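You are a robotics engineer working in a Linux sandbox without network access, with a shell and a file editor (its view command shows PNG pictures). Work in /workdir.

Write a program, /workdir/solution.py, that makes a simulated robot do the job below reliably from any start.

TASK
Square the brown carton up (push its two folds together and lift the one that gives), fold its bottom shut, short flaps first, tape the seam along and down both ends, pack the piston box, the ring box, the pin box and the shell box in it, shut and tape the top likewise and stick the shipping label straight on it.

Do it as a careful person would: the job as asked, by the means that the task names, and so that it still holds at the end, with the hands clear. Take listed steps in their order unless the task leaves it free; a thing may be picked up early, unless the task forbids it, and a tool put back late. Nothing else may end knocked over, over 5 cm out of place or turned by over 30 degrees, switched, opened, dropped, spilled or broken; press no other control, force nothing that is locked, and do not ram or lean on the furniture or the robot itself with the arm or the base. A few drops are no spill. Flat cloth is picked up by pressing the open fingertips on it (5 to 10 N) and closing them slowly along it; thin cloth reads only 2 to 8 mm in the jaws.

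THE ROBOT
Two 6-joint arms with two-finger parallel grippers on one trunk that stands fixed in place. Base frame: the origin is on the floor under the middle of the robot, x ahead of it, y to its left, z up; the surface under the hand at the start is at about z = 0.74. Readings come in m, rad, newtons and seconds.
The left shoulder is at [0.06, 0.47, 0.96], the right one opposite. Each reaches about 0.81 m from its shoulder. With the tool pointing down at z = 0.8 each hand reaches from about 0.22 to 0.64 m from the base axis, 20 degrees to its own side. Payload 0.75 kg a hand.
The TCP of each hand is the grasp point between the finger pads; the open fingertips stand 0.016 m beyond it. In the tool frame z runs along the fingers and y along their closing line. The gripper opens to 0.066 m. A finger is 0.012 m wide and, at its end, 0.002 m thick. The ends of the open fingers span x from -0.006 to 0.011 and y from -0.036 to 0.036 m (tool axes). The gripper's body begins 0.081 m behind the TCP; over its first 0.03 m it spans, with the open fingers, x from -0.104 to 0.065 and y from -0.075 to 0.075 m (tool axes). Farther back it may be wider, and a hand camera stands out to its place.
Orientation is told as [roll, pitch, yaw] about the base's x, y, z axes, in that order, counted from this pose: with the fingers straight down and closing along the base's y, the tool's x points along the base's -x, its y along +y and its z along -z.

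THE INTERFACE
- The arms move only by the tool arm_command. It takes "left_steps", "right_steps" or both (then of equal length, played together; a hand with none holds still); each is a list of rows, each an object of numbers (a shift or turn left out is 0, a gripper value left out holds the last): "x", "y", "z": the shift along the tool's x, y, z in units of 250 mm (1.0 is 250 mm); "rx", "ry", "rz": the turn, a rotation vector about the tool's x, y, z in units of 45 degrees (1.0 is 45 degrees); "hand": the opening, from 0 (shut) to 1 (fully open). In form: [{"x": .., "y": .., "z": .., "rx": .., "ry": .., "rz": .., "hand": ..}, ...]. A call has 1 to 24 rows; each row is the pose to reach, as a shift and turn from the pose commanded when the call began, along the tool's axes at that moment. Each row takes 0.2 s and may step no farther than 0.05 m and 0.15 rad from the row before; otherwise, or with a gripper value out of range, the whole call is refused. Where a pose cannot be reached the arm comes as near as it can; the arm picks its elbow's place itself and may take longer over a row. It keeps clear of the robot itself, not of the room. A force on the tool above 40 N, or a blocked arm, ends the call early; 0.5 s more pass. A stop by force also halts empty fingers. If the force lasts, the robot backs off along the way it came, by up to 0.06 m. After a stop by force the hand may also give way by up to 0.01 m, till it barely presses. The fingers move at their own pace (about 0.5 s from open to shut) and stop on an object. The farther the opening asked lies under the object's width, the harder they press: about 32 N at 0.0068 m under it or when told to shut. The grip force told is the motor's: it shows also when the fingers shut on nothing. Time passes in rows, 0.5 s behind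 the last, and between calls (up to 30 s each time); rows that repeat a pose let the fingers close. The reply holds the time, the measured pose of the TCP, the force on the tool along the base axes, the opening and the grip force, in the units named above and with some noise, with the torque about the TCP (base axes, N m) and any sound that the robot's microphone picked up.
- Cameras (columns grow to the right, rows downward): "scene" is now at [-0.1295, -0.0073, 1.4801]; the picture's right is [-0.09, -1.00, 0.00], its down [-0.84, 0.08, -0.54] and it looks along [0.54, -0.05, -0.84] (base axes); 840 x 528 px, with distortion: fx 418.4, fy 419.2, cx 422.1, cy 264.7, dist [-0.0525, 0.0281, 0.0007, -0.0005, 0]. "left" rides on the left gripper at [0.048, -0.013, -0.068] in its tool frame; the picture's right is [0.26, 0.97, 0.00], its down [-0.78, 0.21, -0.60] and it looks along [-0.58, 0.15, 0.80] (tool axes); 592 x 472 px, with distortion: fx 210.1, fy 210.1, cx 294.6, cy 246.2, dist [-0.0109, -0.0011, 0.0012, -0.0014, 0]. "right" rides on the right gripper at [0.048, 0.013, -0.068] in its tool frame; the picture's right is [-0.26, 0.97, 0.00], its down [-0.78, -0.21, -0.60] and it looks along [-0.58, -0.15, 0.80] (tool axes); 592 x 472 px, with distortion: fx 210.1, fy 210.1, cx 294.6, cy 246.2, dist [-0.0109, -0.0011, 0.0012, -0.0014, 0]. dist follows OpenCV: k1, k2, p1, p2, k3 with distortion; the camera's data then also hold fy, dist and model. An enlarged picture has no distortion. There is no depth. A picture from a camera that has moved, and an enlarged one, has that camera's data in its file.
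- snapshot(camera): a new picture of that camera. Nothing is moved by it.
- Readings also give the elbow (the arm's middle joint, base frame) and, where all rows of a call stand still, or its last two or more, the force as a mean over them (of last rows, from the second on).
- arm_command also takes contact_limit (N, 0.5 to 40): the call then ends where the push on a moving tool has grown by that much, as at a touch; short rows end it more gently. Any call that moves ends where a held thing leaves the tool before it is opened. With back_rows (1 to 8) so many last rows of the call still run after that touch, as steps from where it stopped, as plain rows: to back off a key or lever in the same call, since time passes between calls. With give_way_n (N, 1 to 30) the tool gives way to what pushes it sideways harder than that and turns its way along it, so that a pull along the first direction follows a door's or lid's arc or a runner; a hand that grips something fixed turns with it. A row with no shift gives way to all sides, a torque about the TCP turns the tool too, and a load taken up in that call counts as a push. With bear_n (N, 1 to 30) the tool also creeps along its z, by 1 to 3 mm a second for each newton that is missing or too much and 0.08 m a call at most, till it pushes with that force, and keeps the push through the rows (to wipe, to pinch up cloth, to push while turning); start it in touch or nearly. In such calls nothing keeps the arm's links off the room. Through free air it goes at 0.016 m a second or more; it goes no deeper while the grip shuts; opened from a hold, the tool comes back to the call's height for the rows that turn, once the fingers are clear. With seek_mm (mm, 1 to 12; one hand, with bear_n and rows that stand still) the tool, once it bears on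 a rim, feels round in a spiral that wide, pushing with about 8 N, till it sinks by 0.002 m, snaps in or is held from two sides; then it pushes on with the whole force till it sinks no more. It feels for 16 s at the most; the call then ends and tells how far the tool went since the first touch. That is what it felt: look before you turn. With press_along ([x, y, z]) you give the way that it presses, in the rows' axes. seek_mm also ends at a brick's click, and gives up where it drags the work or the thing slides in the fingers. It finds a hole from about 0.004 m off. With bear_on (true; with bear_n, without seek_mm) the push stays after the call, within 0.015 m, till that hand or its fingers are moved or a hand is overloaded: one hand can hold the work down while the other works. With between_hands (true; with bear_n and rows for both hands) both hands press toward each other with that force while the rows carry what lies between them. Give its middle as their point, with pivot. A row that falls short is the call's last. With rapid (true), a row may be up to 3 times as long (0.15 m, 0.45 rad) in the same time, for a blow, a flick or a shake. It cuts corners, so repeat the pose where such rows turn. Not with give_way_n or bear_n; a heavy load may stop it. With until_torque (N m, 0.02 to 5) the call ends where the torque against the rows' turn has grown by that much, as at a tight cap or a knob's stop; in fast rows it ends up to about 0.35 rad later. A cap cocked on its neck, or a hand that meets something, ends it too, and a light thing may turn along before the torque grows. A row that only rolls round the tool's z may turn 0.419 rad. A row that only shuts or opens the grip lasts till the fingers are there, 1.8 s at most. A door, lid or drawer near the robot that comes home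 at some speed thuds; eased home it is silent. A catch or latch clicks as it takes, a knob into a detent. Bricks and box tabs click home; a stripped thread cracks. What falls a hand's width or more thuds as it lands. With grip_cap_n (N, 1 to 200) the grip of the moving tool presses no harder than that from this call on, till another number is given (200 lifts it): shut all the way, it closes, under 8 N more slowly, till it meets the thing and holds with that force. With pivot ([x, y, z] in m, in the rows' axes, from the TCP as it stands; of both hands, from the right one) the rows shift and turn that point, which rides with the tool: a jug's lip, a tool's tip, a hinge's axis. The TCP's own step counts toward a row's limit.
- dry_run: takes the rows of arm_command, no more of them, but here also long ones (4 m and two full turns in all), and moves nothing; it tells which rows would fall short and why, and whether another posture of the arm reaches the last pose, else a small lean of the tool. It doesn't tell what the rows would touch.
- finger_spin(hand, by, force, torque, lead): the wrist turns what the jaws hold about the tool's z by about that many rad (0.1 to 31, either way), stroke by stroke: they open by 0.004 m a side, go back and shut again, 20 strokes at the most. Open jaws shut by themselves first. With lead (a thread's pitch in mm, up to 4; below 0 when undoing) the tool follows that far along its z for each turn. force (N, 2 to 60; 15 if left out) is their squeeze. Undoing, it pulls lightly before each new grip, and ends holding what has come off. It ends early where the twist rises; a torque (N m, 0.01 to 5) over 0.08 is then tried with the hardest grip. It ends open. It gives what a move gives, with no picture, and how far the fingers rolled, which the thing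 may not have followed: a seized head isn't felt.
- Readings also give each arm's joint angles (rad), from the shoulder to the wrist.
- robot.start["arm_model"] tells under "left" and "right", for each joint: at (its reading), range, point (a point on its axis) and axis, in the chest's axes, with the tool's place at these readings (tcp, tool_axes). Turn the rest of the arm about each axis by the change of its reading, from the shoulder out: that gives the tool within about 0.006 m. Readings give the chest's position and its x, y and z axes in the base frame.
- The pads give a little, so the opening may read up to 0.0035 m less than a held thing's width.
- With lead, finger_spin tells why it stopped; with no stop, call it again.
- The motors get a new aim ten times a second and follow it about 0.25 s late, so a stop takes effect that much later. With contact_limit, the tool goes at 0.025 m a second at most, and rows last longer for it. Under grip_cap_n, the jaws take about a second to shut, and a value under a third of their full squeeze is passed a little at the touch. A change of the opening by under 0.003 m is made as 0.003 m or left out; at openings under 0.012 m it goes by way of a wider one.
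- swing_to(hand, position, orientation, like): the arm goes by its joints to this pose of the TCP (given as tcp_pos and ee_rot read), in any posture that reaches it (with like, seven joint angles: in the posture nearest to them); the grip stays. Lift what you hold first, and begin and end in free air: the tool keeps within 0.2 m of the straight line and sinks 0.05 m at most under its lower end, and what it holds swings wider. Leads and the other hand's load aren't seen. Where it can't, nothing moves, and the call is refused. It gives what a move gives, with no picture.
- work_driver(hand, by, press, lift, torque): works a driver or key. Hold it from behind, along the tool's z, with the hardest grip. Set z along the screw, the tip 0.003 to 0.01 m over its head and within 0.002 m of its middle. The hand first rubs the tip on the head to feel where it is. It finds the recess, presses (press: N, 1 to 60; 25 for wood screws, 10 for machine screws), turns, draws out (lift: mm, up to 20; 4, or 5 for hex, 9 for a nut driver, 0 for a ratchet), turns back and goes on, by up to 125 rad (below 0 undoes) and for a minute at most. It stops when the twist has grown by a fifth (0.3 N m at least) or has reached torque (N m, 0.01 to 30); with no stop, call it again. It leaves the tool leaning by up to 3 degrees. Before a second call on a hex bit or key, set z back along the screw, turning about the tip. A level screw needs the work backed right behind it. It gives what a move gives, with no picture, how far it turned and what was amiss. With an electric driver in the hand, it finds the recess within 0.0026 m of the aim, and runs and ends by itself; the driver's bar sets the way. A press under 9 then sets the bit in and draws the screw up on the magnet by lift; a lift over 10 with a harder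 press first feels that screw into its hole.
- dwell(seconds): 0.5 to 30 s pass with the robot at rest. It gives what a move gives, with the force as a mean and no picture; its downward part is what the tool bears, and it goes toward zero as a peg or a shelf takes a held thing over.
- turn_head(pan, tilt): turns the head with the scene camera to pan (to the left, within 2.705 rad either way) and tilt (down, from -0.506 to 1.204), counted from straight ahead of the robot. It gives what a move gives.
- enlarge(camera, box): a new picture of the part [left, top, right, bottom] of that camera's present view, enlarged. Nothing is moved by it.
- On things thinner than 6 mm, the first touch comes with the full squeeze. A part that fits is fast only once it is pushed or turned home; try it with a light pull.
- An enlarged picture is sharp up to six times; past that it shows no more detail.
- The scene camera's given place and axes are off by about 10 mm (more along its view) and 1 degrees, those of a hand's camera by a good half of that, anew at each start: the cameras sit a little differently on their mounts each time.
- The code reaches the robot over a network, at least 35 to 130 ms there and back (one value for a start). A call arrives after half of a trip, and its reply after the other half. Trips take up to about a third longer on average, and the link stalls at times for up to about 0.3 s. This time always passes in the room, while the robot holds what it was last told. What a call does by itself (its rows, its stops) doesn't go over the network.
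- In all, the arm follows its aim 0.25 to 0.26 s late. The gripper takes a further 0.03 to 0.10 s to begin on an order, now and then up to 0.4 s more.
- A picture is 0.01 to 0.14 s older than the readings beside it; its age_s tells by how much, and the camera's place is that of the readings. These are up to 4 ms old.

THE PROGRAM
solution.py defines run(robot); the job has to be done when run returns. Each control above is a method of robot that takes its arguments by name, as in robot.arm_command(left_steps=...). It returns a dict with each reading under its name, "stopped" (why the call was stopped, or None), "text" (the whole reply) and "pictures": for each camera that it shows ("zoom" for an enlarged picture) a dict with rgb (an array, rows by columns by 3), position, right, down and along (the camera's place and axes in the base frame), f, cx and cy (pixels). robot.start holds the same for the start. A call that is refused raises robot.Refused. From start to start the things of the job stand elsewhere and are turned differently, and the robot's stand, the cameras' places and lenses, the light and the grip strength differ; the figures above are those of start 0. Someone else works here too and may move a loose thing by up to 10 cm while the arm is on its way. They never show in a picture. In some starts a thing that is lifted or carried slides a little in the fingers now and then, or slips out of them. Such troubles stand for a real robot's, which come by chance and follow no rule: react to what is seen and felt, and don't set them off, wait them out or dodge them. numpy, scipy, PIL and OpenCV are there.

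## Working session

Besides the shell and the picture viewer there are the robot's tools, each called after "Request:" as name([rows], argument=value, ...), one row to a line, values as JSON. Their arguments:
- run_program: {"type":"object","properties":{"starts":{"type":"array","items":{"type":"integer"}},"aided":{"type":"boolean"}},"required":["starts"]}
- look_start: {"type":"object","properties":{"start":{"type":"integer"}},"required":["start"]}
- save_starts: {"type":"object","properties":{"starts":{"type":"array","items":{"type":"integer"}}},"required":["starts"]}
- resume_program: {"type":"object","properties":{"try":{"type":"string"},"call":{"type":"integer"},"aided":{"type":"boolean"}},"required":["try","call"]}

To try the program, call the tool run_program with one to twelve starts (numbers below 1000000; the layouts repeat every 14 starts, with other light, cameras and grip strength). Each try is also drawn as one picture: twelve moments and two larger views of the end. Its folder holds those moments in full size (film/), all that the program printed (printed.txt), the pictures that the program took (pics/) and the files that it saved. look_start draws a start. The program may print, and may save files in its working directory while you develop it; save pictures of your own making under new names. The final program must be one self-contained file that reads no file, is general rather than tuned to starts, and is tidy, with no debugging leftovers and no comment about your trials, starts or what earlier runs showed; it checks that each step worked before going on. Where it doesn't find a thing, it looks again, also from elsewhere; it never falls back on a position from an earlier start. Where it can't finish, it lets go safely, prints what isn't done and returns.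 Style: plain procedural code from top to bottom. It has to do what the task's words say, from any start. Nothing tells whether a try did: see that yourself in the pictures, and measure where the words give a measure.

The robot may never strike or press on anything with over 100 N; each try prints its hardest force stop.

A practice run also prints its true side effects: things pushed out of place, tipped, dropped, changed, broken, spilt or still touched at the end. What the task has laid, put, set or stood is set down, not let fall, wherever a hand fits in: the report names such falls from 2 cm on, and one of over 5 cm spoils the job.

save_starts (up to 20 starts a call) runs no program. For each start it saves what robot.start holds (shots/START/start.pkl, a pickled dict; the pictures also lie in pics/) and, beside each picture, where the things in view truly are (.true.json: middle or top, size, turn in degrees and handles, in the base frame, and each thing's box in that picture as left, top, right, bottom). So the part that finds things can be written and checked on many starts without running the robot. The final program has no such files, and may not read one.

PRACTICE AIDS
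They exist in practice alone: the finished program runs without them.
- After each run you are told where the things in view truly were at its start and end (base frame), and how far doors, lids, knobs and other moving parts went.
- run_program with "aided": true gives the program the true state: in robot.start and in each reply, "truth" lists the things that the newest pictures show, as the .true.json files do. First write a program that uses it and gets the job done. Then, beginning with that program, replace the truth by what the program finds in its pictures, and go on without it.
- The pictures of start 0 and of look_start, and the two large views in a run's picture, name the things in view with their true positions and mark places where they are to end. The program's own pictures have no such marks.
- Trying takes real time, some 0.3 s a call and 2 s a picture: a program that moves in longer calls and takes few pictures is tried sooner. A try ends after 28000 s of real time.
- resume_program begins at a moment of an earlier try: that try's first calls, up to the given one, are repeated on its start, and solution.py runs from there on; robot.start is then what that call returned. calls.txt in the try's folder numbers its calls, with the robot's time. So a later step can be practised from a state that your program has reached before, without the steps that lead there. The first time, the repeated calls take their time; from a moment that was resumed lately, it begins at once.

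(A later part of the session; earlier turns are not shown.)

```bash
cd /workdir; cat src/c_paths.py; cat dev/hooks.py; cat dev/x.sh; cat dev/e1.py
```

```text
# ---------------------------------------------------------------- the hands' paths
# C is the carton's frame on the table: x along it, toward the right hand's end. H is the height of its rim.

END = LENGTH / 2 + CARD


def tip_at(point, R):
    """The pose with the middle of the fingertips at this point."""
    return pose(point - R @ (0.004, 0, TIP), R)


def dragging_path(hand, A, B, roll):
    """Shut fingers come down on the flat carton at A, take it along to B and rise."""
    across = blend(A, B, 0.5)[1, :3] * -SIDE[hand]
    local = vec(WIDTH / 2, 0, 0.009) + across * 0.1
    R = rot('z', 50 * SIDE[hand]) @ rot('y', -25) @ DOWN @ rot('z', roll)
    path = [tip_at(apply(blend(A, B, t), local), R) for t in np.linspace(0, 1, 7)]
    return [raised(path[0], 0.07)] + path + [raised(path[-1], 0.07)]


def opening_paths(F):
    """Both hands come down at the folds, push them together, and the right one raises its fold in an arc.

    Each path lists: above, down, five steps of pushing, six of raising, four of bending over, four of leaving."""
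    chisel = rot('y', -45) @ rot('z', 90) @ DOWN
    wedge = rot('y', 45) @ rot('z', 180) @ DOWN
    left = [(-0.014, 0.09), (-0.014, 0.0014)] + [(-0.002, 0.0014)] * 11 + [(-0.04, 0.005), (-0.1, 0.05)] + [(-0.12, 0.12)] * 6
    right = [(0.165, 0.09), (0.165, 0.0064)] + [(0.152, z) for z in (0.0064, 0.0064, 0.012, 0.022, 0.034)]
    arc = [(30, 0.138), (45, 0.14), (60, 0.14), (75, 0.14), (90, 0.14), (105, 0.14), (115, 0.13), (120, 0.13),
           (130, 0.13), (140, 0.13), (120, 0.14), (100, 0.14), (80, 0.16), (65, 0.2)]
    right += [(r * cos(a), 0.005 + r * sin(a)) for a, r in arc]
    return {'left': [F @ at_tip((x - LENGTH / 2, 0, z), chisel) for x, z in left],
            'right': [F @ at_tip((x + LENGTH / 2, 0, z), wedge) for x, z in right]}


def end_hold(hand, B, tilt, gap, roll):
    """Both fingertips at the hand's end wall. B is the middle of the walls, with y along the fingertips' line."""
    inward = vec(-SIDE[hand], 0, 0)
    R = rot('y', -SIDE[hand] * tilt) @ axes(inward, x=(0, 0, -1)) @ rot('z', roll)
    return B @ tip_at(-inward * (END + gap + 0.005 * abs(sin(tilt))), R)


def carry_path(hand, keys, roll):
    """Come down beside the end wall, hold it through the keys (pose, tilt), let go and rise."""
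    (first, tilt), (last, last_tilt) = keys[0], keys[-1]
    before, after = end_hold(hand, first, tilt, 0.028, roll), end_hold(hand, last, last_tilt, 0.028, roll)
    held = [end_hold(hand, B, angle, -0.009, roll) for B, angle in keys]
    return [raised(before, 0.07), before] + held + [after, raised(after, 0.07)]


def sliding(A, B, H):
    return [(raised(blend(A, B, t), H - 0.04), 64) for t in np.linspace(0, 1, 7)]


def standing_up(A, B):
    """From lying at A to standing at B on the flaps that point away from the robot."""
    keys = []
    for t in np.linspace(0, 1, 10):
        height = (ON_FLAPS - LONG_WALL / 2) * sin(90 * t) + (WIDTH / 2 + CARD) * cos(90 * t) + 0.015 * min(1, 4 * t)
        keys.append((raised(blend(A, B, t), height) @ pose(R=rot('x', -90 * t)), 40 - 50 * t))
    return keys + [(raised(keys[-1][0], -0.016), keys[-1][1])]


def turning_over(A, B, way):
    """From standing on the flaps at A, rolling over in the air, to standing on the bottom at B."""
    start, end = ON_FLAPS - LONG_WALL / 2, ON_BOTTOM - LONG_WALL / 2
    keys = [(raised(A, start), 35), (raised(B, start + 0.035), 35)]
    keys += [(raised(B, start + 0.035) @ pose(R=rot('x', way * a)), 35 * cos(a)) for a in range(15, 181, 15)]
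    return keys + [(raised(B, end + height) @ pose(R=rot('x', 180)), -35) for height in (0.02, -0.003)]


def straddle(hand, C, outside, z, roll):
    """The fingers across the hand's end wall, their middle so far outside of it."""
    s = SIDE[hand]
    R = rot('y', s * 10) @ axes((0, 0, -1), y=(1, 0, 0)) @ rot('z', roll)
    return C @ tip_at(vec(s * (LENGTH / 2 + outside), 0, z), R)


def short_flap_path(hand, C, H, roll):
    """The inner finger of the open hand lays the short flap over, then both fingers straddle flap and wall."""
    inner = [(0.035, 0.12), (0.035, 0.06), (0.01, 0.06), (-0.02, 0.055), (-0.043, 0.035), (-0.05, 0.012), (-0.047, -0.036)]
    return [straddle(hand, C, u + OPEN / 2, H - 0.003 + z, roll) for u, z in inner]


def flap_point(side, H, angle, radius, outside):
    """A point beside the long flap on the side of +y (1) or -y (-1) that has turned inward by the angle."""
    return vec(0, side * (WIDTH / 2 - radius * sin(angle) + outside * cos(angle)),
               H + radius * cos(angle) + outside * sin(angle))


def from_side(side, slope, skew=0):
    """The tool pointing across the carton from that side, so many degrees downward and turned toward its +x."""
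    return rot('z', side * skew) @ axes((0, -side * cos(slope), -sin(slope)), x=(0, -side * sin(slope), cos(slope)))


def long_flap_path(hand, C, H, start, skew, roll):
    side = -SIDE[hand]
    R = from_side(side, 35 if hand == 'left' else 55, skew) @ rot('z', roll)
    along = vec(-0.02 if hand == 'left' else -0.01, 0, 0)
    path = [C @ tip_at(along + flap_point(side, H, a, 0.06 - max(a, 0) / 9000, 0.008), R) for a in np.linspace(start, 86, 9)]
    return [shifted(path[0], C[:3, :3] @ (0, side * 0.04, 0.07))] + path


def presser(C, y, z, skew):
    """The left fingers, shut and lying low, with their tips at this place on top of the carton."""
    return C @ tip_at(vec(-0.02, y, z + 0.005), from_side(1, 27, skew))


def spreading_path(hand, C, H, side, roll):
    """A fingertip draws the long flap on that side outward and bends it down."""
    path = []
    for angle in (14, -10, -35, -60, -85, -108):
        R = rot('x', 8 * (side < 0)) @ rot('y', SIDE[hand] * 33) @ axes((0, 0, -1), y=(0, 1, 0)) @ rot('z', roll)
        path.append(C @ tip_at(flap_point(side, H, angle, 0.06, -0.002), R))
    return [raised(path[0], 0.06)] + path


def gun_hold(droop):
    """The tool in the gun's frame: on the handle's front, the gun's nose hanging down by the angle."""
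    return pose((0.038, 0, 0.002), rot('y', -droop) @ rot('z', 180) @ DOWN)


def rolling_gun(C, x, z, pitch, normal):
    """The gun's pose with its roller touching this place in the seam's plane, pointing along the pitch."""
    R = axes((0, -1, 0), x=(cos(pitch), 0, sin(pitch)))
    return C @ pose(vec(x + 0.012 * cos(normal), 0, z + 0.012 * sin(normal)) - R @ ROLLER, R)


def tape_course(H):
    """The roller's way over the carton in four legs: x, z, the gun's pitch, the face's normal and the push."""
    top, pitch = H + 0.002, 210 if H == ON_FLAPS else 220
    up = [(END + 0.022, H - 0.058, pitch, 0, 0)] + [(END, H - z, pitch, 0, 5.5) for z in (0.058, 0.04, 0.02, 0, -0.012, -0.024)]
    up += [(0.097, top, 240, 90, 2), (0.097, top, 265, 90, 7), (0.08, top, 270, 90, 7), (0.06, top, 270, 90, 7)]
    along = [(x, top, 275, 90, 7) for x in (0.02, -0.02, -0.06, -0.09)] + [(-0.1, top, 290, 90, 6), (-0.1, top, 305, 90, 2)]
    down = [(-END - 0.012, top, 320, 135, 0), (-END - 0.003, H - 0.008, 325, 180, 0), (-END, H - 0.01, 325, 180, 4)]
    down += [(-END, H - z, 325, 180, 5.5) for z in (0.02, 0.04, 0.062)]
    off = [(-END - 0.004, H - 0.05, 322, 180, 0), (-END - 0.012, H, 310, 180, 0), (-END - 0.012, H + 0.075, 290, 180, 0)]
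    return up, along, down, off


# ======== development hooks
import pickle, os, sys, time
np.set_printoptions(precision=3, suppress=True, linewidth=200)
DEV = {'n': 0, 'truth': {}, 'seen': [], 'pics': 0}
KNOWN = {'clock', 'chest position', 'chest axes', 'head pan, tilt'} | {h + '_' + k for h in HANDS for k in ('tcp_pos', 'ee_rot', 'wrist_force', 'wrist_torque', 'opening', 'grasp_force', 'joint angles', 'elbow')}
_call = call
def call(name, **args):
    r = _call(name, **args); DEV['n'] += 1
    if 'truth' in r:
        DEV['seen'] = [t['name'] for t in r['truth']]; DEV['truth'].update({t['name']: t for t in r['truth']})
    with open('log.pkl', 'ab') as f:
        pickle.dump((DEV['n'], name, args, {k: v for k, v in r.items() if k != 'pictures'}, {k: S[k] for k in ('aim', 'q', 'offset', 'mount', 'load')}), f)
    who = next((f.name for f in __import__('traceback').extract_stack()[-2::-1] if f.name not in ('play', 'move', 'swing', 'goto', 'grip', 'park', 'call')), '')
    if r.get('stopped'): print('  #%d %s STOPPED: %s' % (DEV['n'], who, r['stopped'][:110]))
    extra = [l for l in r['text'].split('\n') if l.split(':')[0] not in KNOWN and 'allow a turn' not in l and l != 'taken' and 'of its own' not in l and not l.startswith('stop') and 'mean force' not in l]
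    if extra: print('  #%d %s: %s' % (DEV['n'], who, ' | '.join(extra)[:230]))
    return r
def mark(tag=''):
    keep = {k: ({a: b for a, b in v.items() if a != 'pictures'} if k == 'now' else v) for k, v in S.items() if k != 'robot'}
    pickle.dump((keep, DEV), open('state_%d.pkl' % DEV['n'], 'wb')); print('MARK', DEV['n'], tag, 't=%.0f' % S['now']['clock'])
def resume(robot, run, n):
    s, d = pickle.load(open('/workdir/runs/%s/state_%d.pkl' % (run, n), 'rb')); S.update(s); DEV.update(d); S['robot'] = robot
    if 'clock' in robot.start: S['now'] = robot.start
def show(*hands, tag=''):
    for hand in hands or HANDS:
        M = measured(hand); A = S['aim'][hand]; r = S['now']
        print('#%d %s %s' % (DEV['n'], tag, hand[0]), M[:3, 3], 'lag', np.round((A[:3, 3] - M[:3, 3]) * 1000).astype(int), np.round(np.degrees(M[:3, :3] @ turn_between(M, A))).astype(int), 'F', np.round(r[hand + '_wrist_force']).astype(int), 'o %.1f' % (r[hand + '_opening'] * 1000), 'BRANCH' if np.abs(joints(hand) - S['q'][hand]).max() > 0.5 else '')
def angles(tag=''):
    out = ['%s=%.0f' % (''.join(w[0] for w in n.split()[2:]), DEV['truth'][n]['now']) for n in DEV['seen'] if abs(DEV['truth'][n].get('now', 0)) > 1.5]
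    c = DEV['truth'].get('brown carton', {})
    print('#%d %s' % (DEV['n'], tag), ' '.join(sorted(out)), c.get('centre'), c.get('yaw'), c.get('tilt'))
def snap(point=None, radius=0.2, tag=''):
    look() if point is None else look_closely(S.get('head') or look(), np.array(point, float), radius); angles(tag)
def xyz(T): return '(%.3f %.3f %.0f)'%(T[0,3],T[1,3],heading(T[:3,0]))
#!/bin/bash
# x.sh exp.py : solution.py = src + hooks + experiment
cd /workdir; cat src/*.py dev/hooks.py "$@" > solution.py; python3 -m py_compile solution.py
def run(robot):
    resume(robot,'038_start6',184)
    x, y, yaw, shear = search('opened carton', find_lying)
    A = spot(x, y, yaw) @ pose((WIDTH / 2 * cos(shear), 0, 0))
    keys=standing_up(A, S['packing']); paths = holding_paths(keys)
    goto(paths, dict.fromkeys(HANDS, 0.06)); v=look()
    def rep(t):
        look_closely(v,vec(.41,.05,.83),.17); angles(t+str([np.round((apply(measured(h),(0.004,0,TIP))-(0,0,TABLE))*1000).astype(int) for h in HANDS])+str([np.round(S['now'][h+'_wrist_force']).astype(int) for h in HANDS]))
    advance({hand: paths[hand][1] for hand in HANDS}, 0.1)
    for gap in (0.006,0.002,0,-0.002,-0.004,-0.006,-0.009):
        advance({h: blend(paths[h][1],paths[h][2],(0.028-gap)/0.037) for h in HANDS},0.03); rep('%.3f'%gap)
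    call('dwell',seconds=2); rep('dwell')
```

```bash
cd /workdir; cat src/d_steps.py
```

```text
# ---------------------------------------------------------------- planning the bench

ROLLS = (0, 180)


def obstacles(*without):
    return [solid for name, solids in S['things'].items() if name not in without for solid in solids]


def corners(solid):
    return apply(solid[0], list(itertools.product(*[(-half, 0, half) for half in solid[1]])))


def gap_between(solid, others):
    return min([1.0] + [min(distance_to(corners(solid), other), distance_to(corners(other), solid)) for other in others])


def flat_solid(F):
    return F @ pose((WIDTH / 2, 0, 0)), vec((LENGTH + WIDTH) / 2, LONG_WALL / 2 + FLAP, 0.012)


def standing_solid(C, H):
    return raised(C, H / 2), vec(END, WIDTH / 2 + CARD, H / 2)


def best_path(hand, paths, width=OPEN, solids=None):
    solids = obstacles() if solids is None else solids
    return choose(paths, lambda path: margin(hand, path, width, solids))


def holding_paths(keys):
    return {hand: best_path(hand, [carry_path(hand, keys, roll) for roll in ROLLS]) for hand in HANDS}


def pressing_skew(C, H, start):
    """How far the left hand has to come from the carton's near end to reach its flap and the seam."""
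    return choose((0, 20, 35, 48), lambda skew: margin('left', long_flap_path('left', C, H, start, skew, 0) + [
        presser(C, y, H, skew) for y in (-0.016, 0.05)], 0, obstacles()))


def taping_margin(C):
    """How comfortably a carton at C can be shut and taped, from below 0 to 1."""
    support = min(on_mat(p) for p in corners(standing_solid(C, 0))) + 0.03
    lane = (C @ pose((0.21, 0, 0.1)), vec(0.11, 0.026, 0.1))
    room = min(support / 0.015, gap_between(lane, S['things']['feeder']) / 0.025,
               gap_between(standing_solid(C, ON_FLAPS), obstacles(*BOXES)) / 0.06, 1.0)
    for H, start in ((ON_BOTTOM, -65), (ON_FLAPS, -20)):
        if room > 0:
            course = [rolling_gun(C, *step[:4]) @ gun_hold(45) for leg in tape_course(H) for step in leg]
            room = min(room, margin('right', course, 0.02, S['things']['feeder']))
            for hand in HANDS:
                room = min(room, max(margin(hand, carry_path(hand, sliding(C, C, H)[:1], roll), OPEN, obstacles(*BOXES))
                                     for roll in ROLLS))
    return room


def see_gun():
    G = search('tape gun', find_gun)
    S['things']['gun'] = gun_solids(G)
    return G


def see_label():
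    L = search('shipping label', find_label)
    S['things']['feeder'] = feeder_solids(L)
    return L


def survey():
    S['gun home'] = see_gun()
    see_label()
    for name in BOXES:
        see_box(name)


def plan_bench(F):
    """Choose where the carton is opened, where it is turned and packed, and where it is taped."""
    front = 0.5 - on_mat((0.5, -0.1))
    places = [spot(x, y, yaw) for x in np.arange(0.32, 0.43, 0.02) for y in np.arange(-0.18, 0, 0.02)
              for yaw in range(-32, -57, -4)]
    places.sort(key=lambda C: abs(C[0, 3] - 0.34) + abs(C[1, 3] + 0.09) + abs(heading(C[:3, 0]) + 40) / 300)
    S['taping'] = choose(places, taping_margin)
    S['packing'] = spot(max(0.38, front + 0.1), 0.02, -90)
    places = [spot(x, y, -90) for x in max(0.38, front + 0.115) + vec(0, 0.025) for y in (0.02, -0.02, 0.06, 0.1, 0.14)]
    places.sort(key=lambda A: abs(A[1, 3] - 0.02) + 0.3 * np.linalg.norm(A[:2, 3] - F[:2, 3]))
    S['opening'] = choose(places, lambda A: min(
        gap_between(flat_solid(A), obstacles(*BOXES)) / 0.04,
        clearance(opening_paths(A)['right'], OPEN, obstacles(*BOXES)) / 0.012, 1.0))


def work_zones(F):
    """Where no box may stand while the carton is handled."""
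    sweep = [flat_solid(blend(F, S['opening'], t)) for t in np.linspace(0, 1, 5)]
    return [(T, half + 0.025) for T, half in sweep] + [
        (S['opening'] @ pose((0.05, 0, 0)), vec(0.33, 0.06, 0.1)), (S['packing'], vec(0.14, 0.17, 0.1)),
        (S['packing'], vec(0.33, 0.05, 0.1)), (S['taping'] @ pose((0.09, 0, 0)), vec(0.26, 0.14, 0.1))]


# ---------------------------------------------------------------- steps that are common

def settle(hand, T):
    """Come to a pose in spite of the joints' friction. Returns the shift that the aim needed."""
    for _ in range(3):
        miss = T[:3, 3] - measured(hand)[:3, 3]
        if np.linalg.norm(miss) > 0.002:
            move({hand: shifted(S['aim'][hand], np.clip(miss, -0.01, 0.01))}, 0.05)
    return S['aim'][hand][:3, 3] - T[:3, 3]


def advance(goals, speed, grips=None, **options):
    stopped = move(goals, speed, grips, **options)
    if stopped:
        raise Trouble('the arms were stopped: %s' % stopped)


def opening_of(hand):
    return S['now'][hand + '_opening']


def moved(A, B, distance=0.004, degrees=3):
    return np.linalg.norm(A[:2, 3] - B[:2, 3]) > distance or abs(wrap(heading(A[:3, 0]) - heading(B[:3, 0]), 180)) > degrees


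def withdraw():
    """Lift the hands clear of whatever they are at, open and park them."""
    for hand in HANDS:
        S['load'][hand] = NO_LOAD
        if np.abs(S['q'][hand][:3] - PARKED).max() > 0.05:
            T = measured(hand)
            outward = shifted(T, -0.025 * T[:3, 2])
            for path in ([outward, raised(outward, 0.1)], [raised(T, 0.1)], [outward]):
                if best_posture(hand, [T] + path)[1] > 0:
                    move({hand: path}, 0.08)
                    break
    park()


def persist(step, *args, tries=3):
    """Do a step, and do it again from a fresh look if it did not work."""
    for left in reversed(range(tries)):
        try:
            return step(*args)
        except Trouble as trouble:
            print('%s: %s' % (step.__name__.replace('_', ' '), trouble))
            withdraw()
            if not left:
                raise
    return None


# ---------------------------------------------------------------- boxes

def box_holds(half, tilts):
    """Tool poses in a box's frame, near its top and tilted about the closing line, with the width between the jaws."""
    for tilt in tilts:
        z = max(half[2] - 0.006, 0.004 + TIP * cos(tilt) + 0.009 * abs(sin(tilt)) - half[2])
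        for turn in (0, 90, 180, 270):
            yield pose((0, 0, z), rot('z', turn) @ rot('y', tilt) @ DOWN) @ pose((-0.004, 0, 0)), 2 * half[int(turn % 180 == 0)]


def from_above(T, height=0.1):
    return [raised(T, height), T]


def see_box(name):
    S['things'][name] = [search(name, find_box, name)]
    return S['things'][name][0]


def pick_box(hand, name, hold, width):
    """Look at the box from just above, grip it and lift it."""
    B, half = S['things'][name][0]
    goto({hand: from_above(B @ hold)}, {hand: OPEN})
    for height in (0.1, 0.045):
        move({hand: raised(B @ hold, height)})
        seen = fit_box(look(hand), name, B[:3, 3], 0.03)
        if seen is None or np.abs(np.sort(seen[1]) - np.sort(half)).max() + abs(seen[1][2] - half[2]) > 0.001:
            raise Trouble('the %s is no longer where it was' % name)
        period = 90 if abs(half[0] - half[1]) < 0.001 else 180
        turn = wrap(heading(seen[0][:3, 0]) - heading(B[:3, 0]), period)
        B = pose(seen[0][:3, 3], rot('z', turn) @ B[:3, :3])
        if abs(turn) > 20:
            raise Trouble('the %s was turned' % name)
    above = raised(B @ hold, 0.045)
    move({hand: above}, 0.06)
    advance({hand: shifted(B @ hold, settle(hand, above))}, 0.05)
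    settle(hand, B @ hold)
    grip(hand, 0)
    if abs(opening_of(hand) + 0.0015 - width) > 0.004:
        grip(hand, OPEN)
        raise Trouble('the grip missed the %s' % name)
    held = inv(B) @ measured(hand)
    S['load'][hand] = (0.1, np.zeros(3))
    advance({hand: raised(S['aim'][hand], 0.11)}, 0.12)
    return held


def put_box(hand, name, path, width):
    """Carry the held box to the path's first pose, lower it along the rest, let go and rise."""
    goto({hand: path})
    if opening_of(hand) < width - 0.006:
        raise Trouble('the %s slipped out' % name)
    advance({hand: path[1:-1] + [raised(path[-1], 0.015)]}, 0.1)
    advance({hand: shifted(path[-1], settle(hand, raised(path[-1], 0.015)) - (0, 0, 0.002))}, 0.04)
    S['load'][hand] = NO_LOAD
    grip(hand, min(OPEN, width + 0.01))
    advance({hand: path[-2::-1]}, 0.1)


def left_reach(point):
    return np.linalg.norm(point[:2] - shoulder('left')[:2])


def free_spots(name, zones, taken):
    """Places for a box, the best first: out of the work zones and near the left hand, else merely vacant."""
    others = obstacles(name)
    spots = []
    for x, y in itertools.product(np.arange(0.27, 0.66, 0.02), np.arange(-0.1, 0.6, 0.02)):
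        point = vec(x, y, TABLE)
        if on_mat(point) > 0.045 and min(distance_to([point], solid) for solid in others + taken) > 0.06:
            aside = min([1.0] + [distance_to([point], zone) for zone in zones]) > 0.045 and left_reach(point) < 0.67
            spots.append((np.hypot(x - 0.38, y - 0.38) + (0 if aside else 1), x, y))
    return [place[1:] for place in sorted(spots)]


def shifting_plan(name, zones, taken):
    """A hand, a hold, its width and a pose that bring the box to the best spot that can be reached."""
    B, half = S['things'][name][0]
    solids, spots, best = obstacles(name), free_spots(name, zones, taken), None
    for hand in HANDS:
        for hold, width in box_holds(half, (0, 15, -15, 30, -30, 45, -45, 57, -57)):
            if margin(hand, from_above(B @ hold), OPEN, solids) > 0.4:
                for rank, (x, y) in enumerate(spots[:None if best is None else best[0]]):
                    lean = heading(vec(x, y, 0) - shoulder(hand)) - heading(hold[:3, 2] + 0.01 * hold[:3, 0])
                    targets = [spot(x, y, lean + turn, half[2]) for turn in (0, 45, -45)]
                    targets = [T for T in targets if solve(hand, raised(T @ hold, 0.1), 1) is not None
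                               and margin(hand, from_above(T @ hold), OPEN, solids) > 0.6]
                    if targets:
                        best = (rank, hand, hold, width, targets[0])
                        break
    if best is None:
        raise Trouble('no hand can fetch the %s' % name)
    return best[1:]


def shift_box(name, zones, taken):
    see_box(name)
    hand, hold, width, target = shifting_plan(name, zones, taken)
    held = pick_box(hand, name, hold, width)
    put_box(hand, name, from_above(target @ held), width)
    park(hand)
    see_box(name)


def in_the_way(name, zones):
    solid = S['things'][name][0]
    return gap_between(solid, zones) < 0 or left_reach(solid[0][:3, 3]) > 0.68


def clear_bench(F):
    """Move the boxes out of the work zones, to where the left hand can take them later."""
    zones = work_zones(F)
    for _ in range(10):
        names = [name for name in BOXES if in_the_way(name, zones)]
        if not names:
            return
        nearest = min(names, key=lambda name: left_reach(S['things'][name][0][0][:3, 3]))
        persist(shift_box, nearest, zones, [flat_solid(F)])
    raise Trouble('there is no room for the boxes')


# ---------------------------------------------------------------- erecting the carton

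def see_flat():
    return spot(*search('flat carton', find_flat))


def check_place(finder, where):
    """With the hands about to touch the carton, make sure that it is still where it was seen."""
    now = finder(look())
    if now is not None and moved(spot(*now[:3]), where, 0.008, 4):
        raise Trouble('the carton was moved')


def place_flat():
    """Draw the flat carton to where it is opened."""
    for _ in range(5):
        F = see_flat()
        if not moved(F, S['opening'], 0.02, 6) and F[1, 0] < 0:
            return
        goal = blend(F, S['opening'], min(1.0, 1.0 / np.linalg.norm(turn_between(F, S['opening']))))
        paths = {hand: best_path(hand, [dragging_path(hand, F, goal, roll) for roll in (0, 180, 90, 270)], 0) for hand in HANDS}
        goto(paths, dict.fromkeys(HANDS, 0))
        check_place(find_flat, F)
        advance({hand: raised(paths[hand][1], 0.01) for hand in HANDS}, 0.1)
        advance({hand: [pressing(hand, T, vec(0, 0, -8), apply(T, (0, 0, TIP))) for T in paths[hand][1:-1]] for hand in HANDS}, 0.06)
        advance({hand: paths[hand][-1] for hand in HANDS}, 0.1)
        park()
    raise Trouble('the flat carton does not follow the fingers')


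def square_up():
    """Push the folds together, raise the one that gives and bend the tube past square so that it stays open."""
    place_flat()
    F = see_flat()
    paths = opening_paths(F)
    goto(paths, {'left': 0, 'right': OPEN})
    check_place(find_flat, F)
    advance({hand: raised(paths[hand][1], 0.02) for hand in HANDS}, 0.1)
    advance({hand: raised(paths[hand][1], -0.004) for hand in HANDS}, 0.04)
    for hand in HANDS:
        level = measured(hand)[2, 3] - paths[hand][1][2, 3]
        paths[hand] = [raised(T, level) for T in paths[hand]]
        for k, push in enumerate((0, 0, 8, 18, 20, 22, 22, 12, 8, 6, 4, 3, 2) if hand == 'left' else (0, 0, 8, 18, 20, 22, 22)):
            T = paths[hand][k]
            paths[hand][k] = pressing(hand, T, -SIDE[hand] * push * F[:3, 0] - (0, 0, 2), apply(T, (0, 0, TIP)))
    advance({hand: paths[hand][2:7] for hand in HANDS}, 0.03)
    advance({hand: paths[hand][7:17] for hand in HANDS}, 0.06)
    advance({hand: paths[hand][17:] for hand in HANDS}, 0.12)
    park()
    if search('opened carton', find_lying)[3] < 68:
        raise Trouble('the carton did not stay open')


def carry(paths, speed):
    """Hold the carton between the hands along their paths."""
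    advance({hand: paths[hand][1] for hand in HANDS}, 0.1)
    advance({hand: paths[hand][2] for hand in HANDS}, 0.04)
    advance({hand: paths[hand][3:-3] for hand in HANDS}, speed, turn=0.4)
    advance({hand: paths[hand][-3:-1] for hand in HANDS}, 0.04)
    advance({hand: paths[hand][-1] for hand in HANDS}, 0.1)
    park()


def stand_up():
    x, y, yaw, shear = search('opened carton', find_lying)
    A = spot(x, y, yaw) @ pose((WIDTH / 2 * cos(shear), 0, 0))
    paths = holding_paths(standing_up(A, S['packing']))
    goto(paths, dict.fromkeys(HANDS, 0.06))
    check_place(find_lying, spot(x, y, yaw))
    carry(paths, 0.08)
    see_standing(ON_FLAPS, (0, 0, 0, 0), S['packing'])


def see_standing(H, flaps, expected):
    """The frame of the standing carton, turned by half a turn if need be so that x points to the right."""
    C, angles, _ = search('standing carton', find_standing, H, flaps, heading(expected[:3, 0]))
    if C[:2, 0] @ (0.4, -1) < 0:
        C, angles = C @ pose(R=rot('z', 180)), np.roll(angles, 2)
    S['carton'], S['flaps'] = C, angles
    return C


def check_standing(H, flaps, C):
    now = find_standing(look(), H, flaps, heading(C[:3, 0]))
    if now is not None and moved(now[0], C, 0.008, 4):
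        raise Trouble('the carton was moved')


def slide(H, flaps, goal):
    """Slide the standing carton to a place between both hands."""
    for _ in range(3):
        C = see_standing(H, flaps, S['carton'])
        if not moved(C, goal, 0.012, 4):
            return C
        paths = holding_paths(sliding(C, goal, H))
        goto(paths, dict.fromkeys(HANDS, 0.06))
        check_standing(H, flaps, C)
        carry(paths, 0.07)
        S['carton'] = goal
    raise Trouble('the carton does not come to its place')


def fold_short_flaps(H, flaps):
    """Lay both short flaps over and pinch each against its wall, so that it stays down."""
    C = see_standing(H, flaps, S['carton'])
    rolls = {hand: choose(ROLLS, lambda roll: margin(hand, short_flap_path(hand, C, H, roll), OPEN, obstacles()))
             for hand in HANDS}
    paths = {hand: short_flap_path(hand, C, H, rolls[hand]) for hand in HANDS}
    goto(paths, dict.fromkeys(HANDS, OPEN))
    check_standing(H, flaps, C)
    advance({hand: paths[hand][1:] for hand in HANDS}, 0.06)
    for width in (0.04, 0.024, 0.015):
        move({hand: [straddle(hand, C, 0.009 - width / 2, H - 0.039, rolls[hand])] * 4 for hand in HANDS}, 0.05,
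             dict.fromkeys(HANDS, width))
    pinched = all(opening_of(hand) < 0.021 for hand in HANDS)
    move({hand: [paths[hand][-1]] * 3 for hand in HANDS}, 0.03, dict.fromkeys(HANDS, OPEN))
    advance({hand: raised(paths[hand][-1], 0.13) for hand in HANDS}, 0.08)
    park()
    if not pinched:
        raise Trouble('a short flap was not pinched')
```

```bash
cd /workdir; cat src/b_vision.py
```

```text
# ---------------------------------------------------------------- seeing

def tints(rgb):
    """Red and blue against green, and brightness, as logarithms counted from the colour of the green mat."""
    c = np.log(cv2.GaussianBlur(rgb.astype(np.float32), (0, 0), 0.6) + 8)
    t = np.dstack([c[..., 0] - c[..., 1], c[..., 2] - c[..., 1], c[..., 1]])
    mat = (np.abs(t[..., 0] + 0.17) < 0.09) & (np.abs(t[..., 1] + 0.1) < 0.12) & (t[..., 2] > 4.2)
    return (t - (np.median(t[mat], axis=0) if mat.sum() > 2000 else (-0.17, -0.1, 4.9))).transpose(2, 0, 1)


def digest(picture, camera):
    """A picture's lens, its camera's true pose and its masks of colours."""
    left, _, right = np.linalg.svd(np.c_[picture['right'], picture['down'], picture['along']])
    given = pose(picture['position'], left @ right)
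    arm = measured(camera) @ inv(forward(camera, read_joints(camera))) if camera in HANDS else np.eye(4)
    red, blue, light = tints(picture['rgb'])
    return dict(
        camera=camera, pose=arm @ given @ S['mount'][camera], dist=np.array(picture.get('dist', np.zeros(5)), float),
        K=np.array([[picture['f'], 0, picture['cx']], [0, picture.get('fy', picture['f']), picture['cy']], [0, 0, 1.0]]),
        foreign=np.maximum(np.hypot(red, blue) / 0.44, np.maximum(-light / 1.1, light / 0.9)),
        mat=(np.abs(red) < 0.08) & (np.abs(blue) < 0.08) & (light > -0.55) & (light < 0.45),
        brown=(red > 0.27) & (red < 0.5) & (blue < -0.1) & (blue > -0.42) & (light > -0.8),
        orange=(red > 0.44) & (red < 0.85) & (blue < -0.42) & (light > -1.0),
        yellow=(red > 0.1) & (red < 0.44) & (blue < -0.48) & (light > -0.4),
        red=(red > 0.8) & (blue > -0.4), blue=(blue > 0.35) & (red < 0.05), green=(red < -0.28) & (blue < 0),
        white=(np.abs(red - 0.17) < 0.12) & (np.abs(blue - 0.09) < 0.14) & (light > 0.3), dark=light < -0.55)


def look(camera='scene'):
    return digest(call('snapshot', camera=camera)['pictures'][camera], camera)


def look_closely(view, point, radius):
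    """An enlarged picture, from the view's camera, of what lies within the radius of a point."""
    centre = pixels(view, [point])[0]
    half = vec(1.3, 1) * max(radius * view['K'][0, 0] / np.linalg.norm(point - view['pose'][:3, 3]), 40)
    box = np.clip([centre - half, centre + half], 0, np.subtract(view['mat'].shape[::-1], 1)).astype(int)
    if (box[1] - box[0]).min() < 20:
        return view
    return digest(call('enlarge', camera=view['camera'], box=box.ravel().tolist())['pictures']['zoom'], view['camera'])


def search(name, finder, *args):
    """Look for a thing with the head, then with the head turned, then from above with each hand."""
    found = finder(look(), *args)
    for pan in (0.35, -0.35):
        if found is None:
            call('turn_head', pan=pan, tilt=0.9)
            found = finder(look(), *args)
            call('turn_head', pan=0.0, tilt=0.8)
    for hand in HANDS:
        if found is None:
            goto({hand: [pose((0.5, -0.2 * SIDE[hand], 1.08), rot('y', -25) @ DOWN @ rot('z', 180))]})
            found = finder(look(hand), *args)
            park(hand)
    if found is None:
        raise Trouble('the %s is not in sight' % name)
    return found


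def pixels(view, points):
    local = apply(inv(view['pose']), points)
    local[:, 2] = np.maximum(local[:, 2], 0.3 * np.linalg.norm(local[:, :2], axis=1) + 1e-6)
    return cv2.projectPoints(local, np.zeros(3), np.zeros(3), view['K'], view['dist'])[0][:, 0]


def rays(view, uv):
    """Unit directions, in the camera's axes, through these pixels."""
    if not len(uv):
        return np.zeros((0, 3))
    flat = cv2.undistortPoints(np.array(uv, float).reshape(-1, 1, 2), view['K'], view['dist'])[:, 0]
    return np.c_[flat, np.ones(len(flat))] / np.sqrt(1 + (flat ** 2).sum(1))[:, None]


def on_level(view, uv, height):
    """Where these pixels lie if they show something at this height over the table."""
    way, eye = rays(view, uv) @ view['pose'][:3, :3].T, view['pose'][:3, 3]
    return eye + way * ((TABLE + height - eye[2]) / np.minimum(way[:, 2], -0.01))[:, None]


def grown(mask, n):
    return cv2.dilate(mask.astype(np.uint8), np.ones((2 * n + 1, 2 * n + 1), np.uint8)) > 0


def shrunk(mask, n):
    return ~grown(~mask, n)


def coords(mask):
    return np.argwhere(mask)[:, ::-1]


def blobs(mask, least=20):
    """The connected parts of a mask, largest first."""
    _, labels, stats, _ = cv2.connectedComponentsWithStats(mask.astype(np.uint8))
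    areas = stats[1:, cv2.CC_STAT_AREA]
    return [labels == i + 1 for i in np.argsort(-areas)[:12] if areas[i] >= least]


def outline(view, mask, count=250):
    """Rays to the border between the mat and the thing that the mask shows."""
    n = 3 if view['K'][0, 0] < 500 else 5
    wanted = grown(shrunk(view['mat'], 1), n + 1) & grown(mask, n)
    level, points = view['foreign'] - 0.5, []
    for a, b, way in ((level[:, :-1], level[:, 1:], (1, 0)), (level[:-1], level[1:], (0, 1))):
        i, j = np.nonzero((a * b < 0) & wanted[:a.shape[0], :a.shape[1]])
        points.append(np.c_[j, i] + np.outer(a[i, j] / (a[i, j] - b[i, j]), way))
    points = np.vstack(points)
    return rays(view, points[::len(points) // count + 1])


def rim(view, mask, count=150):
    """Rays to the border of a mask."""
    points = coords(mask & ~shrunk(mask, 1))
    return rays(view, points[::len(points) // count + 1])


def filled(mask):
    hull = cv2.convexHull(coords(mask).astype(np.int32))
    return cv2.fillConvexPoly(np.zeros(mask.shape, np.uint8), hull, 1) > 0


def area_of(view, mask, place):
    return mask.sum() * (np.linalg.norm(place - view['pose'][:3, 3]) / view['K'][0, 0]) ** 2


def block(T, low, high):
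    return apply(T, list(itertools.product(*zip(low, high))))


def disc(T, centre, radius, width):
    return apply(T, [(centre[0] + radius * cos(a), centre[1] + radius * sin(a), z)
                     for a in range(0, 360, 15) for z in (-width / 2, width / 2)])


def drawn(view, parts):
    """The mask that these convex parts would fill in a picture."""
    mask = np.zeros(view['mat'].shape, np.uint8)
    for part in parts:
        cv2.fillConvexPoly(mask, cv2.convexHull(np.clip(pixels(view, part), -5000, 5000).round().astype(np.int32)), 1)
    return mask > 0


def agreement(view, mask, parts):
    """How well the parts cover the mask and nothing of the mat, from 0 to 1."""
    model = drawn(view, parts)
    hit = (model & mask).sum()
    return hit / max(1, hit + (mask & ~model).sum() + (model & view['mat']).sum())


def nearest_edges(directions, parts):
    """For each ray, the two corners of the nearest edge in the outline of convex parts given in the camera's axes."""
    facing = axes(np.vstack(parts).mean(0), x=(1, 0, 0))
    least, pairs, first = np.full(len(directions), np.inf), np.zeros((len(directions), 2), int), 0
    for part in parts:
        flat = part @ facing
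        a = cv2.convexHull((flat[:, :2] / flat[:, 2:]).astype(np.float32), returnPoints=False)[:, 0]
        b = np.roll(a, -1)
        normals = np.cross(part[b], part[a])
        outside = directions @ (normals / (np.linalg.norm(normals, axis=1)[:, None] + 1e-12)).T
        better = outside.max(1) < least
        least[better] = outside.max(1)[better]
        pairs[better] = first + np.c_[a, b][outside.argmax(1)[better]]
        first += len(part)
    return pairs


def fit(outlines, model, start, spread, reach=0.03):
    """Fit a model's numbers to outlines. model(numbers) gives convex parts and a camera pose for each outline.

    Returns the numbers and the share of the outlines' points that lie on the model's outline."""
    start, spread = np.array(start, float), np.array(spread, float)

    def misses(x, pairs):
        parts, cameras = model(start + x * spread)
        corners, found = np.vstack(parts), []
        for directions, T, pair in zip(outlines, cameras, pairs):
            local = apply(inv(T), corners)
            normals = np.cross(local[pair[:, 1]], local[pair[:, 0]])
            found.append((normals * directions).sum(1) / (np.linalg.norm(normals, axis=1) + 1e-12)
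                         * np.linalg.norm(local.mean(0)))
        return np.concatenate(found)

    x = np.zeros(len(start))
    for scale in np.geomspace(reach, 0.001, 4 + int(2.5 * np.log(reach / 0.001))):
        parts, cameras = model(start + x * spread)
        pairs = [nearest_edges(directions, [apply(inv(T), part) for part in parts])
                 for directions, T in zip(outlines, cameras)]
        miss = misses(x, pairs)
        weight = 1 / (1 + (miss / scale / 2) ** 2) / max(0.003, scale)
        slope = np.array([(misses(x + d, pairs) - miss) * weight / 1e-3 for d in 1e-3 * np.eye(len(x))]).T
        x -= np.linalg.solve(slope.T @ slope + np.eye(len(x)), slope.T @ (miss * weight) + x)
    return start + x * spread, np.mean(np.abs(misses(x, pairs)) < 0.0025)


def best_fit(view, mask, model, starts, spread, reach=0.02):
    """Fit parts to one picture from several starts. Returns the best numbers and their quality from 0 to 1."""
    directions = outline(view, mask)
    if len(directions) < 25:
        return None, 0.0
    best = (None, 0.0)
    for start in starts:
        numbers, share = fit([directions], lambda x: (model(x), [view['pose']]), start, spread, reach)
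        quality = share * agreement(view, mask, model(numbers))
        if quality > best[1]:
            best = (numbers, quality)
        if quality > 0.8:
            break
    return best


def centred(view, mask, model, start, height):
    """The start numbers, shifted in x and y so that the model's silhouette has the mask's middle."""
    start = np.array(start, float)
    middle = on_level(view, [coords(mask).mean(0)], height)[0]
    start[:2] += (middle - np.vstack(model(start)).mean(0))[:2]
    own = coords(drawn(view, model(start)))
    if len(own):
        start[:2] += (middle - on_level(view, [own.mean(0)], height)[0])[:2]
    return start


def on_mat(point):
    """How far inside the border of the bench's mat a point lies."""
    return cv2.pointPolygonTest(S['mat'], (float(point[0]), float(point[1])), True)


# ---------------------------------------------------------------- the things

LENGTH, WIDTH, CARD, FLAP = 0.21, 0.15, 0.0037, 0.0762
LONG_WALL, SHORT_WALL = 0.101, 0.094
ON_FLAPS, ON_BOTTOM = LONG_WALL + FLAP, LONG_WALL + CARD
BOXES = {'piston box': ('blue', (0.054, 0.054, 0.052)), 'ring box': ('red', (0.056, 0.056, 0.020)),
         'pin box': ('green', (0.056, 0.028, 0.024)), 'shell box': ('yellow', (0.050, 0.040, 0.028))}
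ROLLER = vec(0.235, -0.0335, 0)
ROLL, ROLL_RADIUS, GUN_HEIGHT = vec(0.125, 0.0245, 0), 0.055, 0.029
LYING_SPREAD = (0.03, 0.03, 0.0005, 0.002, 0.002, 0.2)
LABEL_SIZE, FEEDER_HEIGHT = (0.114, 0.076), 0.075


def carton_parts(T, shear=90, upper=(0, 0, 0, 0), lower=(0, 0, 0, 0)):
    """Walls and flaps of the carton. T is the middle of the tube, z along it; the flaps' angles count inward."""
    side = WIDTH * vec(cos(shear), sin(shear), 0)
    hinges = [vec(x * LENGTH / 2, 0, 0) + y * side / 2 for x, y in ((-1, -1), (1, -1), (1, 1), (-1, 1))]
    parts = []
    for k in range(4):
        length, half = ((LENGTH, LONG_WALL / 2), (WIDTH, SHORT_WALL / 2))[k % 2]
        wall = T @ pose(hinges[k], axes((0, 0, 1), x=hinges[(k + 1) % 4] - hinges[k]))
        parts.append(block(wall, (-0.001, -CARD, -half), (length + 0.001, 0, half)))
        for way, angle in ((1, upper[k]), (-1, lower[k])):
            hinge = wall @ pose((0, 0, way * half), rot('x', -way * angle))
            parts.append(block(hinge, (0.0027, -CARD, 0), (length - 0.0027, 0, way * FLAP)))
    return parts


def lying(x, y, yaw, shear):
    """The middle of the tube when it lies on the long wall whose middle is at x, y."""
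    return spot(x, y, yaw, CARD) @ pose(R=rot('x', 90)) @ pose(WIDTH / 2 * vec(cos(shear), sin(shear), 0))


def flat_parts(x):
    return carton_parts(lying(*x[:3], 2), 2)


def carton_mask(view):
    """The largest brown patch over the mat, or None."""
    brown = shrunk(view['brown'], 1)
    for patch in blobs(grown(brown, 4), 1500):
        middle = on_level(view, [coords(patch).mean(0)], 0.05)[0]
        if on_mat(middle) > 0 and area_of(view, patch & brown, middle) > 0.012:
            return patch & brown
    return None


def carton_view(view):
    """An enlarged picture of the carton and its mask in that, or None."""
    mask = carton_mask(view)
    if mask is not None:
        view = look_closely(view, on_level(view, [coords(mask).mean(0)], 0.05)[0], 0.24)
        mask = carton_mask(view)
    return view, mask


def find_flat(view):
    """Where the flat carton lies: x, y and yaw of its lowest wall. The slits show which way round it is."""
    view, mask = carton_view(view)
    if mask is None:
        return None
    corners = cv2.boxPoints(cv2.minAreaRect(on_level(view, coords(mask)[::7], 0.01)[:, :2].astype(np.float32)))
    yaw = heading(max(corners[1] - corners[0], corners[2] - corners[1], key=np.linalg.norm))
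    best = (0.0, None)
    for turn in (yaw, yaw + 180):
        x, quality = best_fit(view, mask, flat_parts, [centred(view, mask, flat_parts, (0, 0, wrap(turn)), 0.01)],
                              (0.05, 0.05, 10))
        if quality > 0.6:
            slits = drawn(view, [block(spot(*x), (0.042, s * 0.06, 0.012), (0.048, s * 0.12, 0.012)) for s in (-1, 1)])
            score = quality + (slits & view['dark']).sum() / max(1, slits.sum())
            if score > best[0]:
                best = (score, x)
    return best[1]


def find_lying(view):
    """Where the opened tube lies: x, y and yaw of its lowest wall, and the angle of its corners."""
    view, mask = carton_view(view)
    if mask is None:
        return None

    def model(x):
        return carton_parts(lying(*x), x[3])

    starts = [centred(view, mask, model, (0, 0, yaw, shear), 0.05) for yaw in (-90, -60, -120) for shear in (85, 45)]
    x, quality = best_fit(view, mask, model, starts, (0.05, 0.05, 15, 25), 0.04)
    return x if quality > 0.6 else None


def find_standing(view, H, flaps, yaw):
    """The standing carton's frame, the angles of its upper flaps and how well that fits. The rest are guesses."""
    view, mask = carton_view(view)
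    if mask is None:
        return None

    def model(x):
        return carton_parts(spot(*x[:3], H - LONG_WALL / 2), x[3], x[4:], [0 if H == ON_FLAPS else 90] * 4)

    starts = [centred(view, mask, model, (0, 0, yaw + turn, 90, *flaps), H / 2) for turn in (0, 30, -30, 60, -60, 90)]
    x, quality = best_fit(view, mask, model, starts, (0.05, 0.05, 15, 3, 12, 8, 12, 8), 0.03)
    return (spot(*x[:3]), x[4:], quality) if quality > 0.55 else None


def box_patches(view, name):
    """Patches of this box's colour with the white labels on them, and their places."""
    colour, size = BOXES[name]
    pixel = (view['pose'][2, 3] - TABLE) / view['K'][0, 0]
    join = int(0.004 / pixel) + 1
    labels = cv2.connectedComponents(view['white'].astype(np.uint8))[1]
    for patch in blobs(grown(view[colour], join)):
        white = np.isin(labels, labels[patch & view['white']])
        if white.any():
            mask = filled(patch & view[colour] | white) & ~view['mat']
            place = on_level(view, [coords(mask).mean(0)], size[2] / 2)[0]
            if on_mat(place) > -0.03 and 0.0005 < area_of(view, mask, place) < 0.012:
                yield mask, place


def fit_box(view, name, around, radius):
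    """The box near this place as a solid, whichever face it lies on, or None."""
    size = np.array(BOXES[name][1])
    for mask, place in box_patches(view, name):
        if np.linalg.norm((place - around)[:2]) < radius:
            best = (0.35, None)
            for half in (size / 2, size[[0, 2, 1]] / 2, size[[1, 2, 0]] / 2):
                x, quality = best_fit(view, mask, lambda x: [block(spot(*x, half[2]), -half, half)],
                                      [(*place[:2], yaw) for yaw in range(0, 180, 30)], (0.03, 0.03, 60), 0.008)
                if quality > best[0] + (0.1 if best[1] else 0):
                    best = (quality, (spot(*x, half[2]), half))
                if best[0] > 0.7:
                    break
            if best[1]:
                return best[1]
    return None


def find_box(view, name):
    for _, place in box_patches(view, name):
        solid = fit_box(look_closely(view, place, 0.07), name, place, 0.04)
        if solid:
            return solid
    return None


def gun_parts(G):
    return [block(G, (-0.06, -0.01, -0.015), (0.06, 0.01, 0.015)), disc(G, ROLL, ROLL_RADIUS, 0.048)]


def gun_solids(G):
    return [(G, vec(0.06, 0.01, 0.015)), (G @ pose(ROLL), vec(0.055, 0.055, 0.026)),
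            (G @ pose((0.21, -0.02, 0)), vec(0.04, 0.03, 0.026))]


def gun_masks(view, around, radius):
    """The masks of the tape roll and of the handle within the radius of a point; None for what doesn't show."""
    near = np.zeros(view['mat'].shape, np.uint8)
    size = radius * view['K'][0, 0] / np.linalg.norm(around - view['pose'][:3, 3])
    cv2.circle(near, tuple(int(c) for c in pixels(view, [around])[0]), int(size), 1, -1)
    thin = int(0.004 * view['K'][0, 0] / np.linalg.norm(around - view['pose'][:3, 3])) + 1
    body = grown(shrunk((view['orange'] | view['red']) & (near > 0), 1), 2)
    rolls = [grown(patch, 2 * thin) for patch in blobs(shrunk(body, 2 * thin)) if (patch & view['orange']).any()]
    if not rolls:
        return None, None
    roll = filled(rolls[0] & view['orange'])
    reds = blobs(view['red'] & (near > 0) & ~grown(roll, 1))
    return roll, reds[0] if reds else None


def fit_gun(views, G, spread, reach=0.02):
    """The gun's pose from its roll and handle in these pictures, starting at G; None if they don't agree."""
    rims, cameras = [], []
    for view in views:
        for mask in gun_masks(view, apply(G, (0.06, 0, 0)), 0.19):
            if mask is not None:
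                rims.append(rim(view, mask))
                cameras.append(view['pose'])
    if len(rims) < 2:
        return None
    x, share = fit(rims, lambda x: (gun_parts(G @ nudge(x)), cameras), np.zeros(6), spread, reach)
    return G @ nudge(x) if share > 0.45 else None


def find_gun(view):
    """The pose of the tape gun that lies on the bench."""
    for patch in blobs(grown(shrunk(view['orange'], 1), 2), 100):
        place = on_level(view, [coords(patch).mean(0)], 0.04)[0]
        if on_mat(place) > 0 and area_of(view, patch, place) > 0.004:
            closer = look_closely(view, place, 0.19)
            roll, handle = gun_masks(closer, place, 0.21)
            if handle is not None:
                centre, grasp = on_level(closer, [coords(roll).mean(0), coords(handle).mean(0)], GUN_HEIGHT)
                G = spot(*centre[:2], heading(centre - grasp) - heading(ROLL), GUN_HEIGHT) @ pose(-ROLL)
                return fit_gun([closer], G, LYING_SPREAD)
    return None


def label_at(view, height):
    """The pose of a white sheet of the label's size at this height, with x along it and away from the robot."""
    for patch in blobs(grown(view['white'], 1), 150):
        points = on_level(view, coords(filled(patch & view['white'])), height)[:, :2]
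        centre, size, angle = cv2.minAreaRect(points.astype(np.float32))
        if on_mat(centre) > 0 and np.abs(np.subtract(sorted(size)[::-1], LABEL_SIZE)).max() < 0.014:
            return spot(*centre, wrap(angle + 90 * (size[0] < size[1]), 180), height)
    return None


def find_label(view):
    """The pose of the label on its feeder."""
    L = label_at(view, FEEDER_HEIGHT)
    return None if L is None else label_at(look_closely(view, L[:3, 3], 0.1), FEEDER_HEIGHT)


def feeder_solids(L):
    return [(L @ pose((0.026, 0, -FEEDER_HEIGHT / 2)), vec(0.06, 0.06, FEEDER_HEIGHT / 2)), (L, vec(0.057, 0.038, 0.002))]


# ---------------------------------------------------------------- calibration

def viewpoints(hand, target, count):
    """Postures, as unlike as can be, from which the hand's camera looks at the target, in a short order."""
    options = []
    for bearing, tilt, roll, distance, wrist in itertools.product(
            range(0, 360, 45), (10, 30, 50), range(0, 360, 45), (0.19, 0.25), (1, -1)):
        R = rot('z', heading(target - shoulder(hand)) + bearing) @ rot('y', -tilt) @ DOWN @ rot('z', roll)
        T = pose(target - R[:, 2] * distance, R)
        q = solve(hand, T, wrist)
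        if q is not None and np.abs(JOINT_RANGE - q[:, None]).min() > 0.2 and abs(q[4]) > 0.3 and T[2, 3] > 0.89 \
                and np.all(q > JOINT_RANGE[:, 0]) and np.all(q < JOINT_RANGE[:, 1]) and clearance([T], OPEN) > 0.04:
            options.append(q)
    if len(options) < count:
        raise Trouble('the carton lies too far from the %s arm' % hand)
    weighted, picked = np.array(options) * (3, 2, 2, 1, 1.5, 0.5), [0]
    while len(picked) < count:
        picked.append(np.linalg.norm(weighted[:, None] - weighted[picked], axis=2).min(1).argmax())
    order = [S['q'][hand]]
    while picked:
        nearest = min(picked, key=lambda i: np.abs(options[i] - order[-1]).max())
        picked.remove(nearest)
        order.append(options[nearest])
    return order[1:]


def find_mat():
    view = look()
    points = on_level(view, coords(blobs(shrunk(view['mat'], 1))[0]), 0)
    S['mat'] = cv2.convexHull(points[:, :2].astype(np.float32))


def calibrate():
    """Find the joints' offsets and the cameras' true mounts from many views of the flat carton."""
    before = search('carton', find_flat)
    target = apply(spot(*before), (WIDTH / 2, 0, 0))
    shots = []
    for hand in HANDS:
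        for q in viewpoints(hand, target, 8):
            swing({hand: route(hand, q)}, grips={hand: OPEN})
            call('dwell', seconds=0.5)
            view = look(hand)
            shots.append((hand, joints(hand), inv(measured(hand)) @ view['pose'],
                          outline(view, grown(shrunk(view['brown'], 2), 2))))
        park(hand)
    if np.abs((search('carton', find_flat) - before) / (0.003, 0.003, 0.7)).max() > 1:
        raise Trouble('the carton was moved')
    view, mask = carton_view(look())

    def model(x):
        arms = dict(zip(HANDS, x[9:].reshape(2, 12)))
        return flat_parts(x), [view['pose'] @ nudge(x[3:9])] + [
            forward(hand, q + arms[hand][:6]) @ mount @ nudge(arms[hand][6:]) for hand, q, mount, _ in shots]

    spread = [0.05, 0.05, 10] + [0.012] * 3 + [0.017] * 3 + 2 * ([0.025] * 5 + [0.05] + [0.005] * 3 + [0.01] * 3)
    x, share = fit([outline(view, mask)] + [shot[3] for shot in shots], model,
                   np.r_[before, np.zeros(30)], spread, 0.05)
    if share < 0.7:
        raise Trouble('the views of the carton do not agree')
    S['mount']['scene'] = S['mount']['scene'] @ nudge(x[3:9])
    for hand, arm in zip(HANDS, x[9:].reshape(2, 12)):
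        S['offset'][hand] = S['offset'][hand] + arm[:6]
        S['mount'][hand] = S['mount'][hand] @ nudge(arm[6:])
        S['q'][hand] = S['q'][hand] + arm[:6]
        S['aim'][hand] = forward(hand, S['q'][hand])
    find_mat()


def wake(robot):
    S.update(robot=robot, now=robot.start, heard='', sent={}, aim={}, q={}, load=dict.fromkeys(HANDS, NO_LOAD),
             way=dict.fromkeys(HANDS, np.zeros(6)), offset=dict.fromkeys(HANDS, np.zeros(6)),
             mount=dict.fromkeys(HANDS + ('scene',), np.eye(4)), things={})
    halted()
    call('turn_head', pan=0.0, tilt=0.8)
    for hand in HANDS:
        anchor(hand)
    park()
    find_mat()
```

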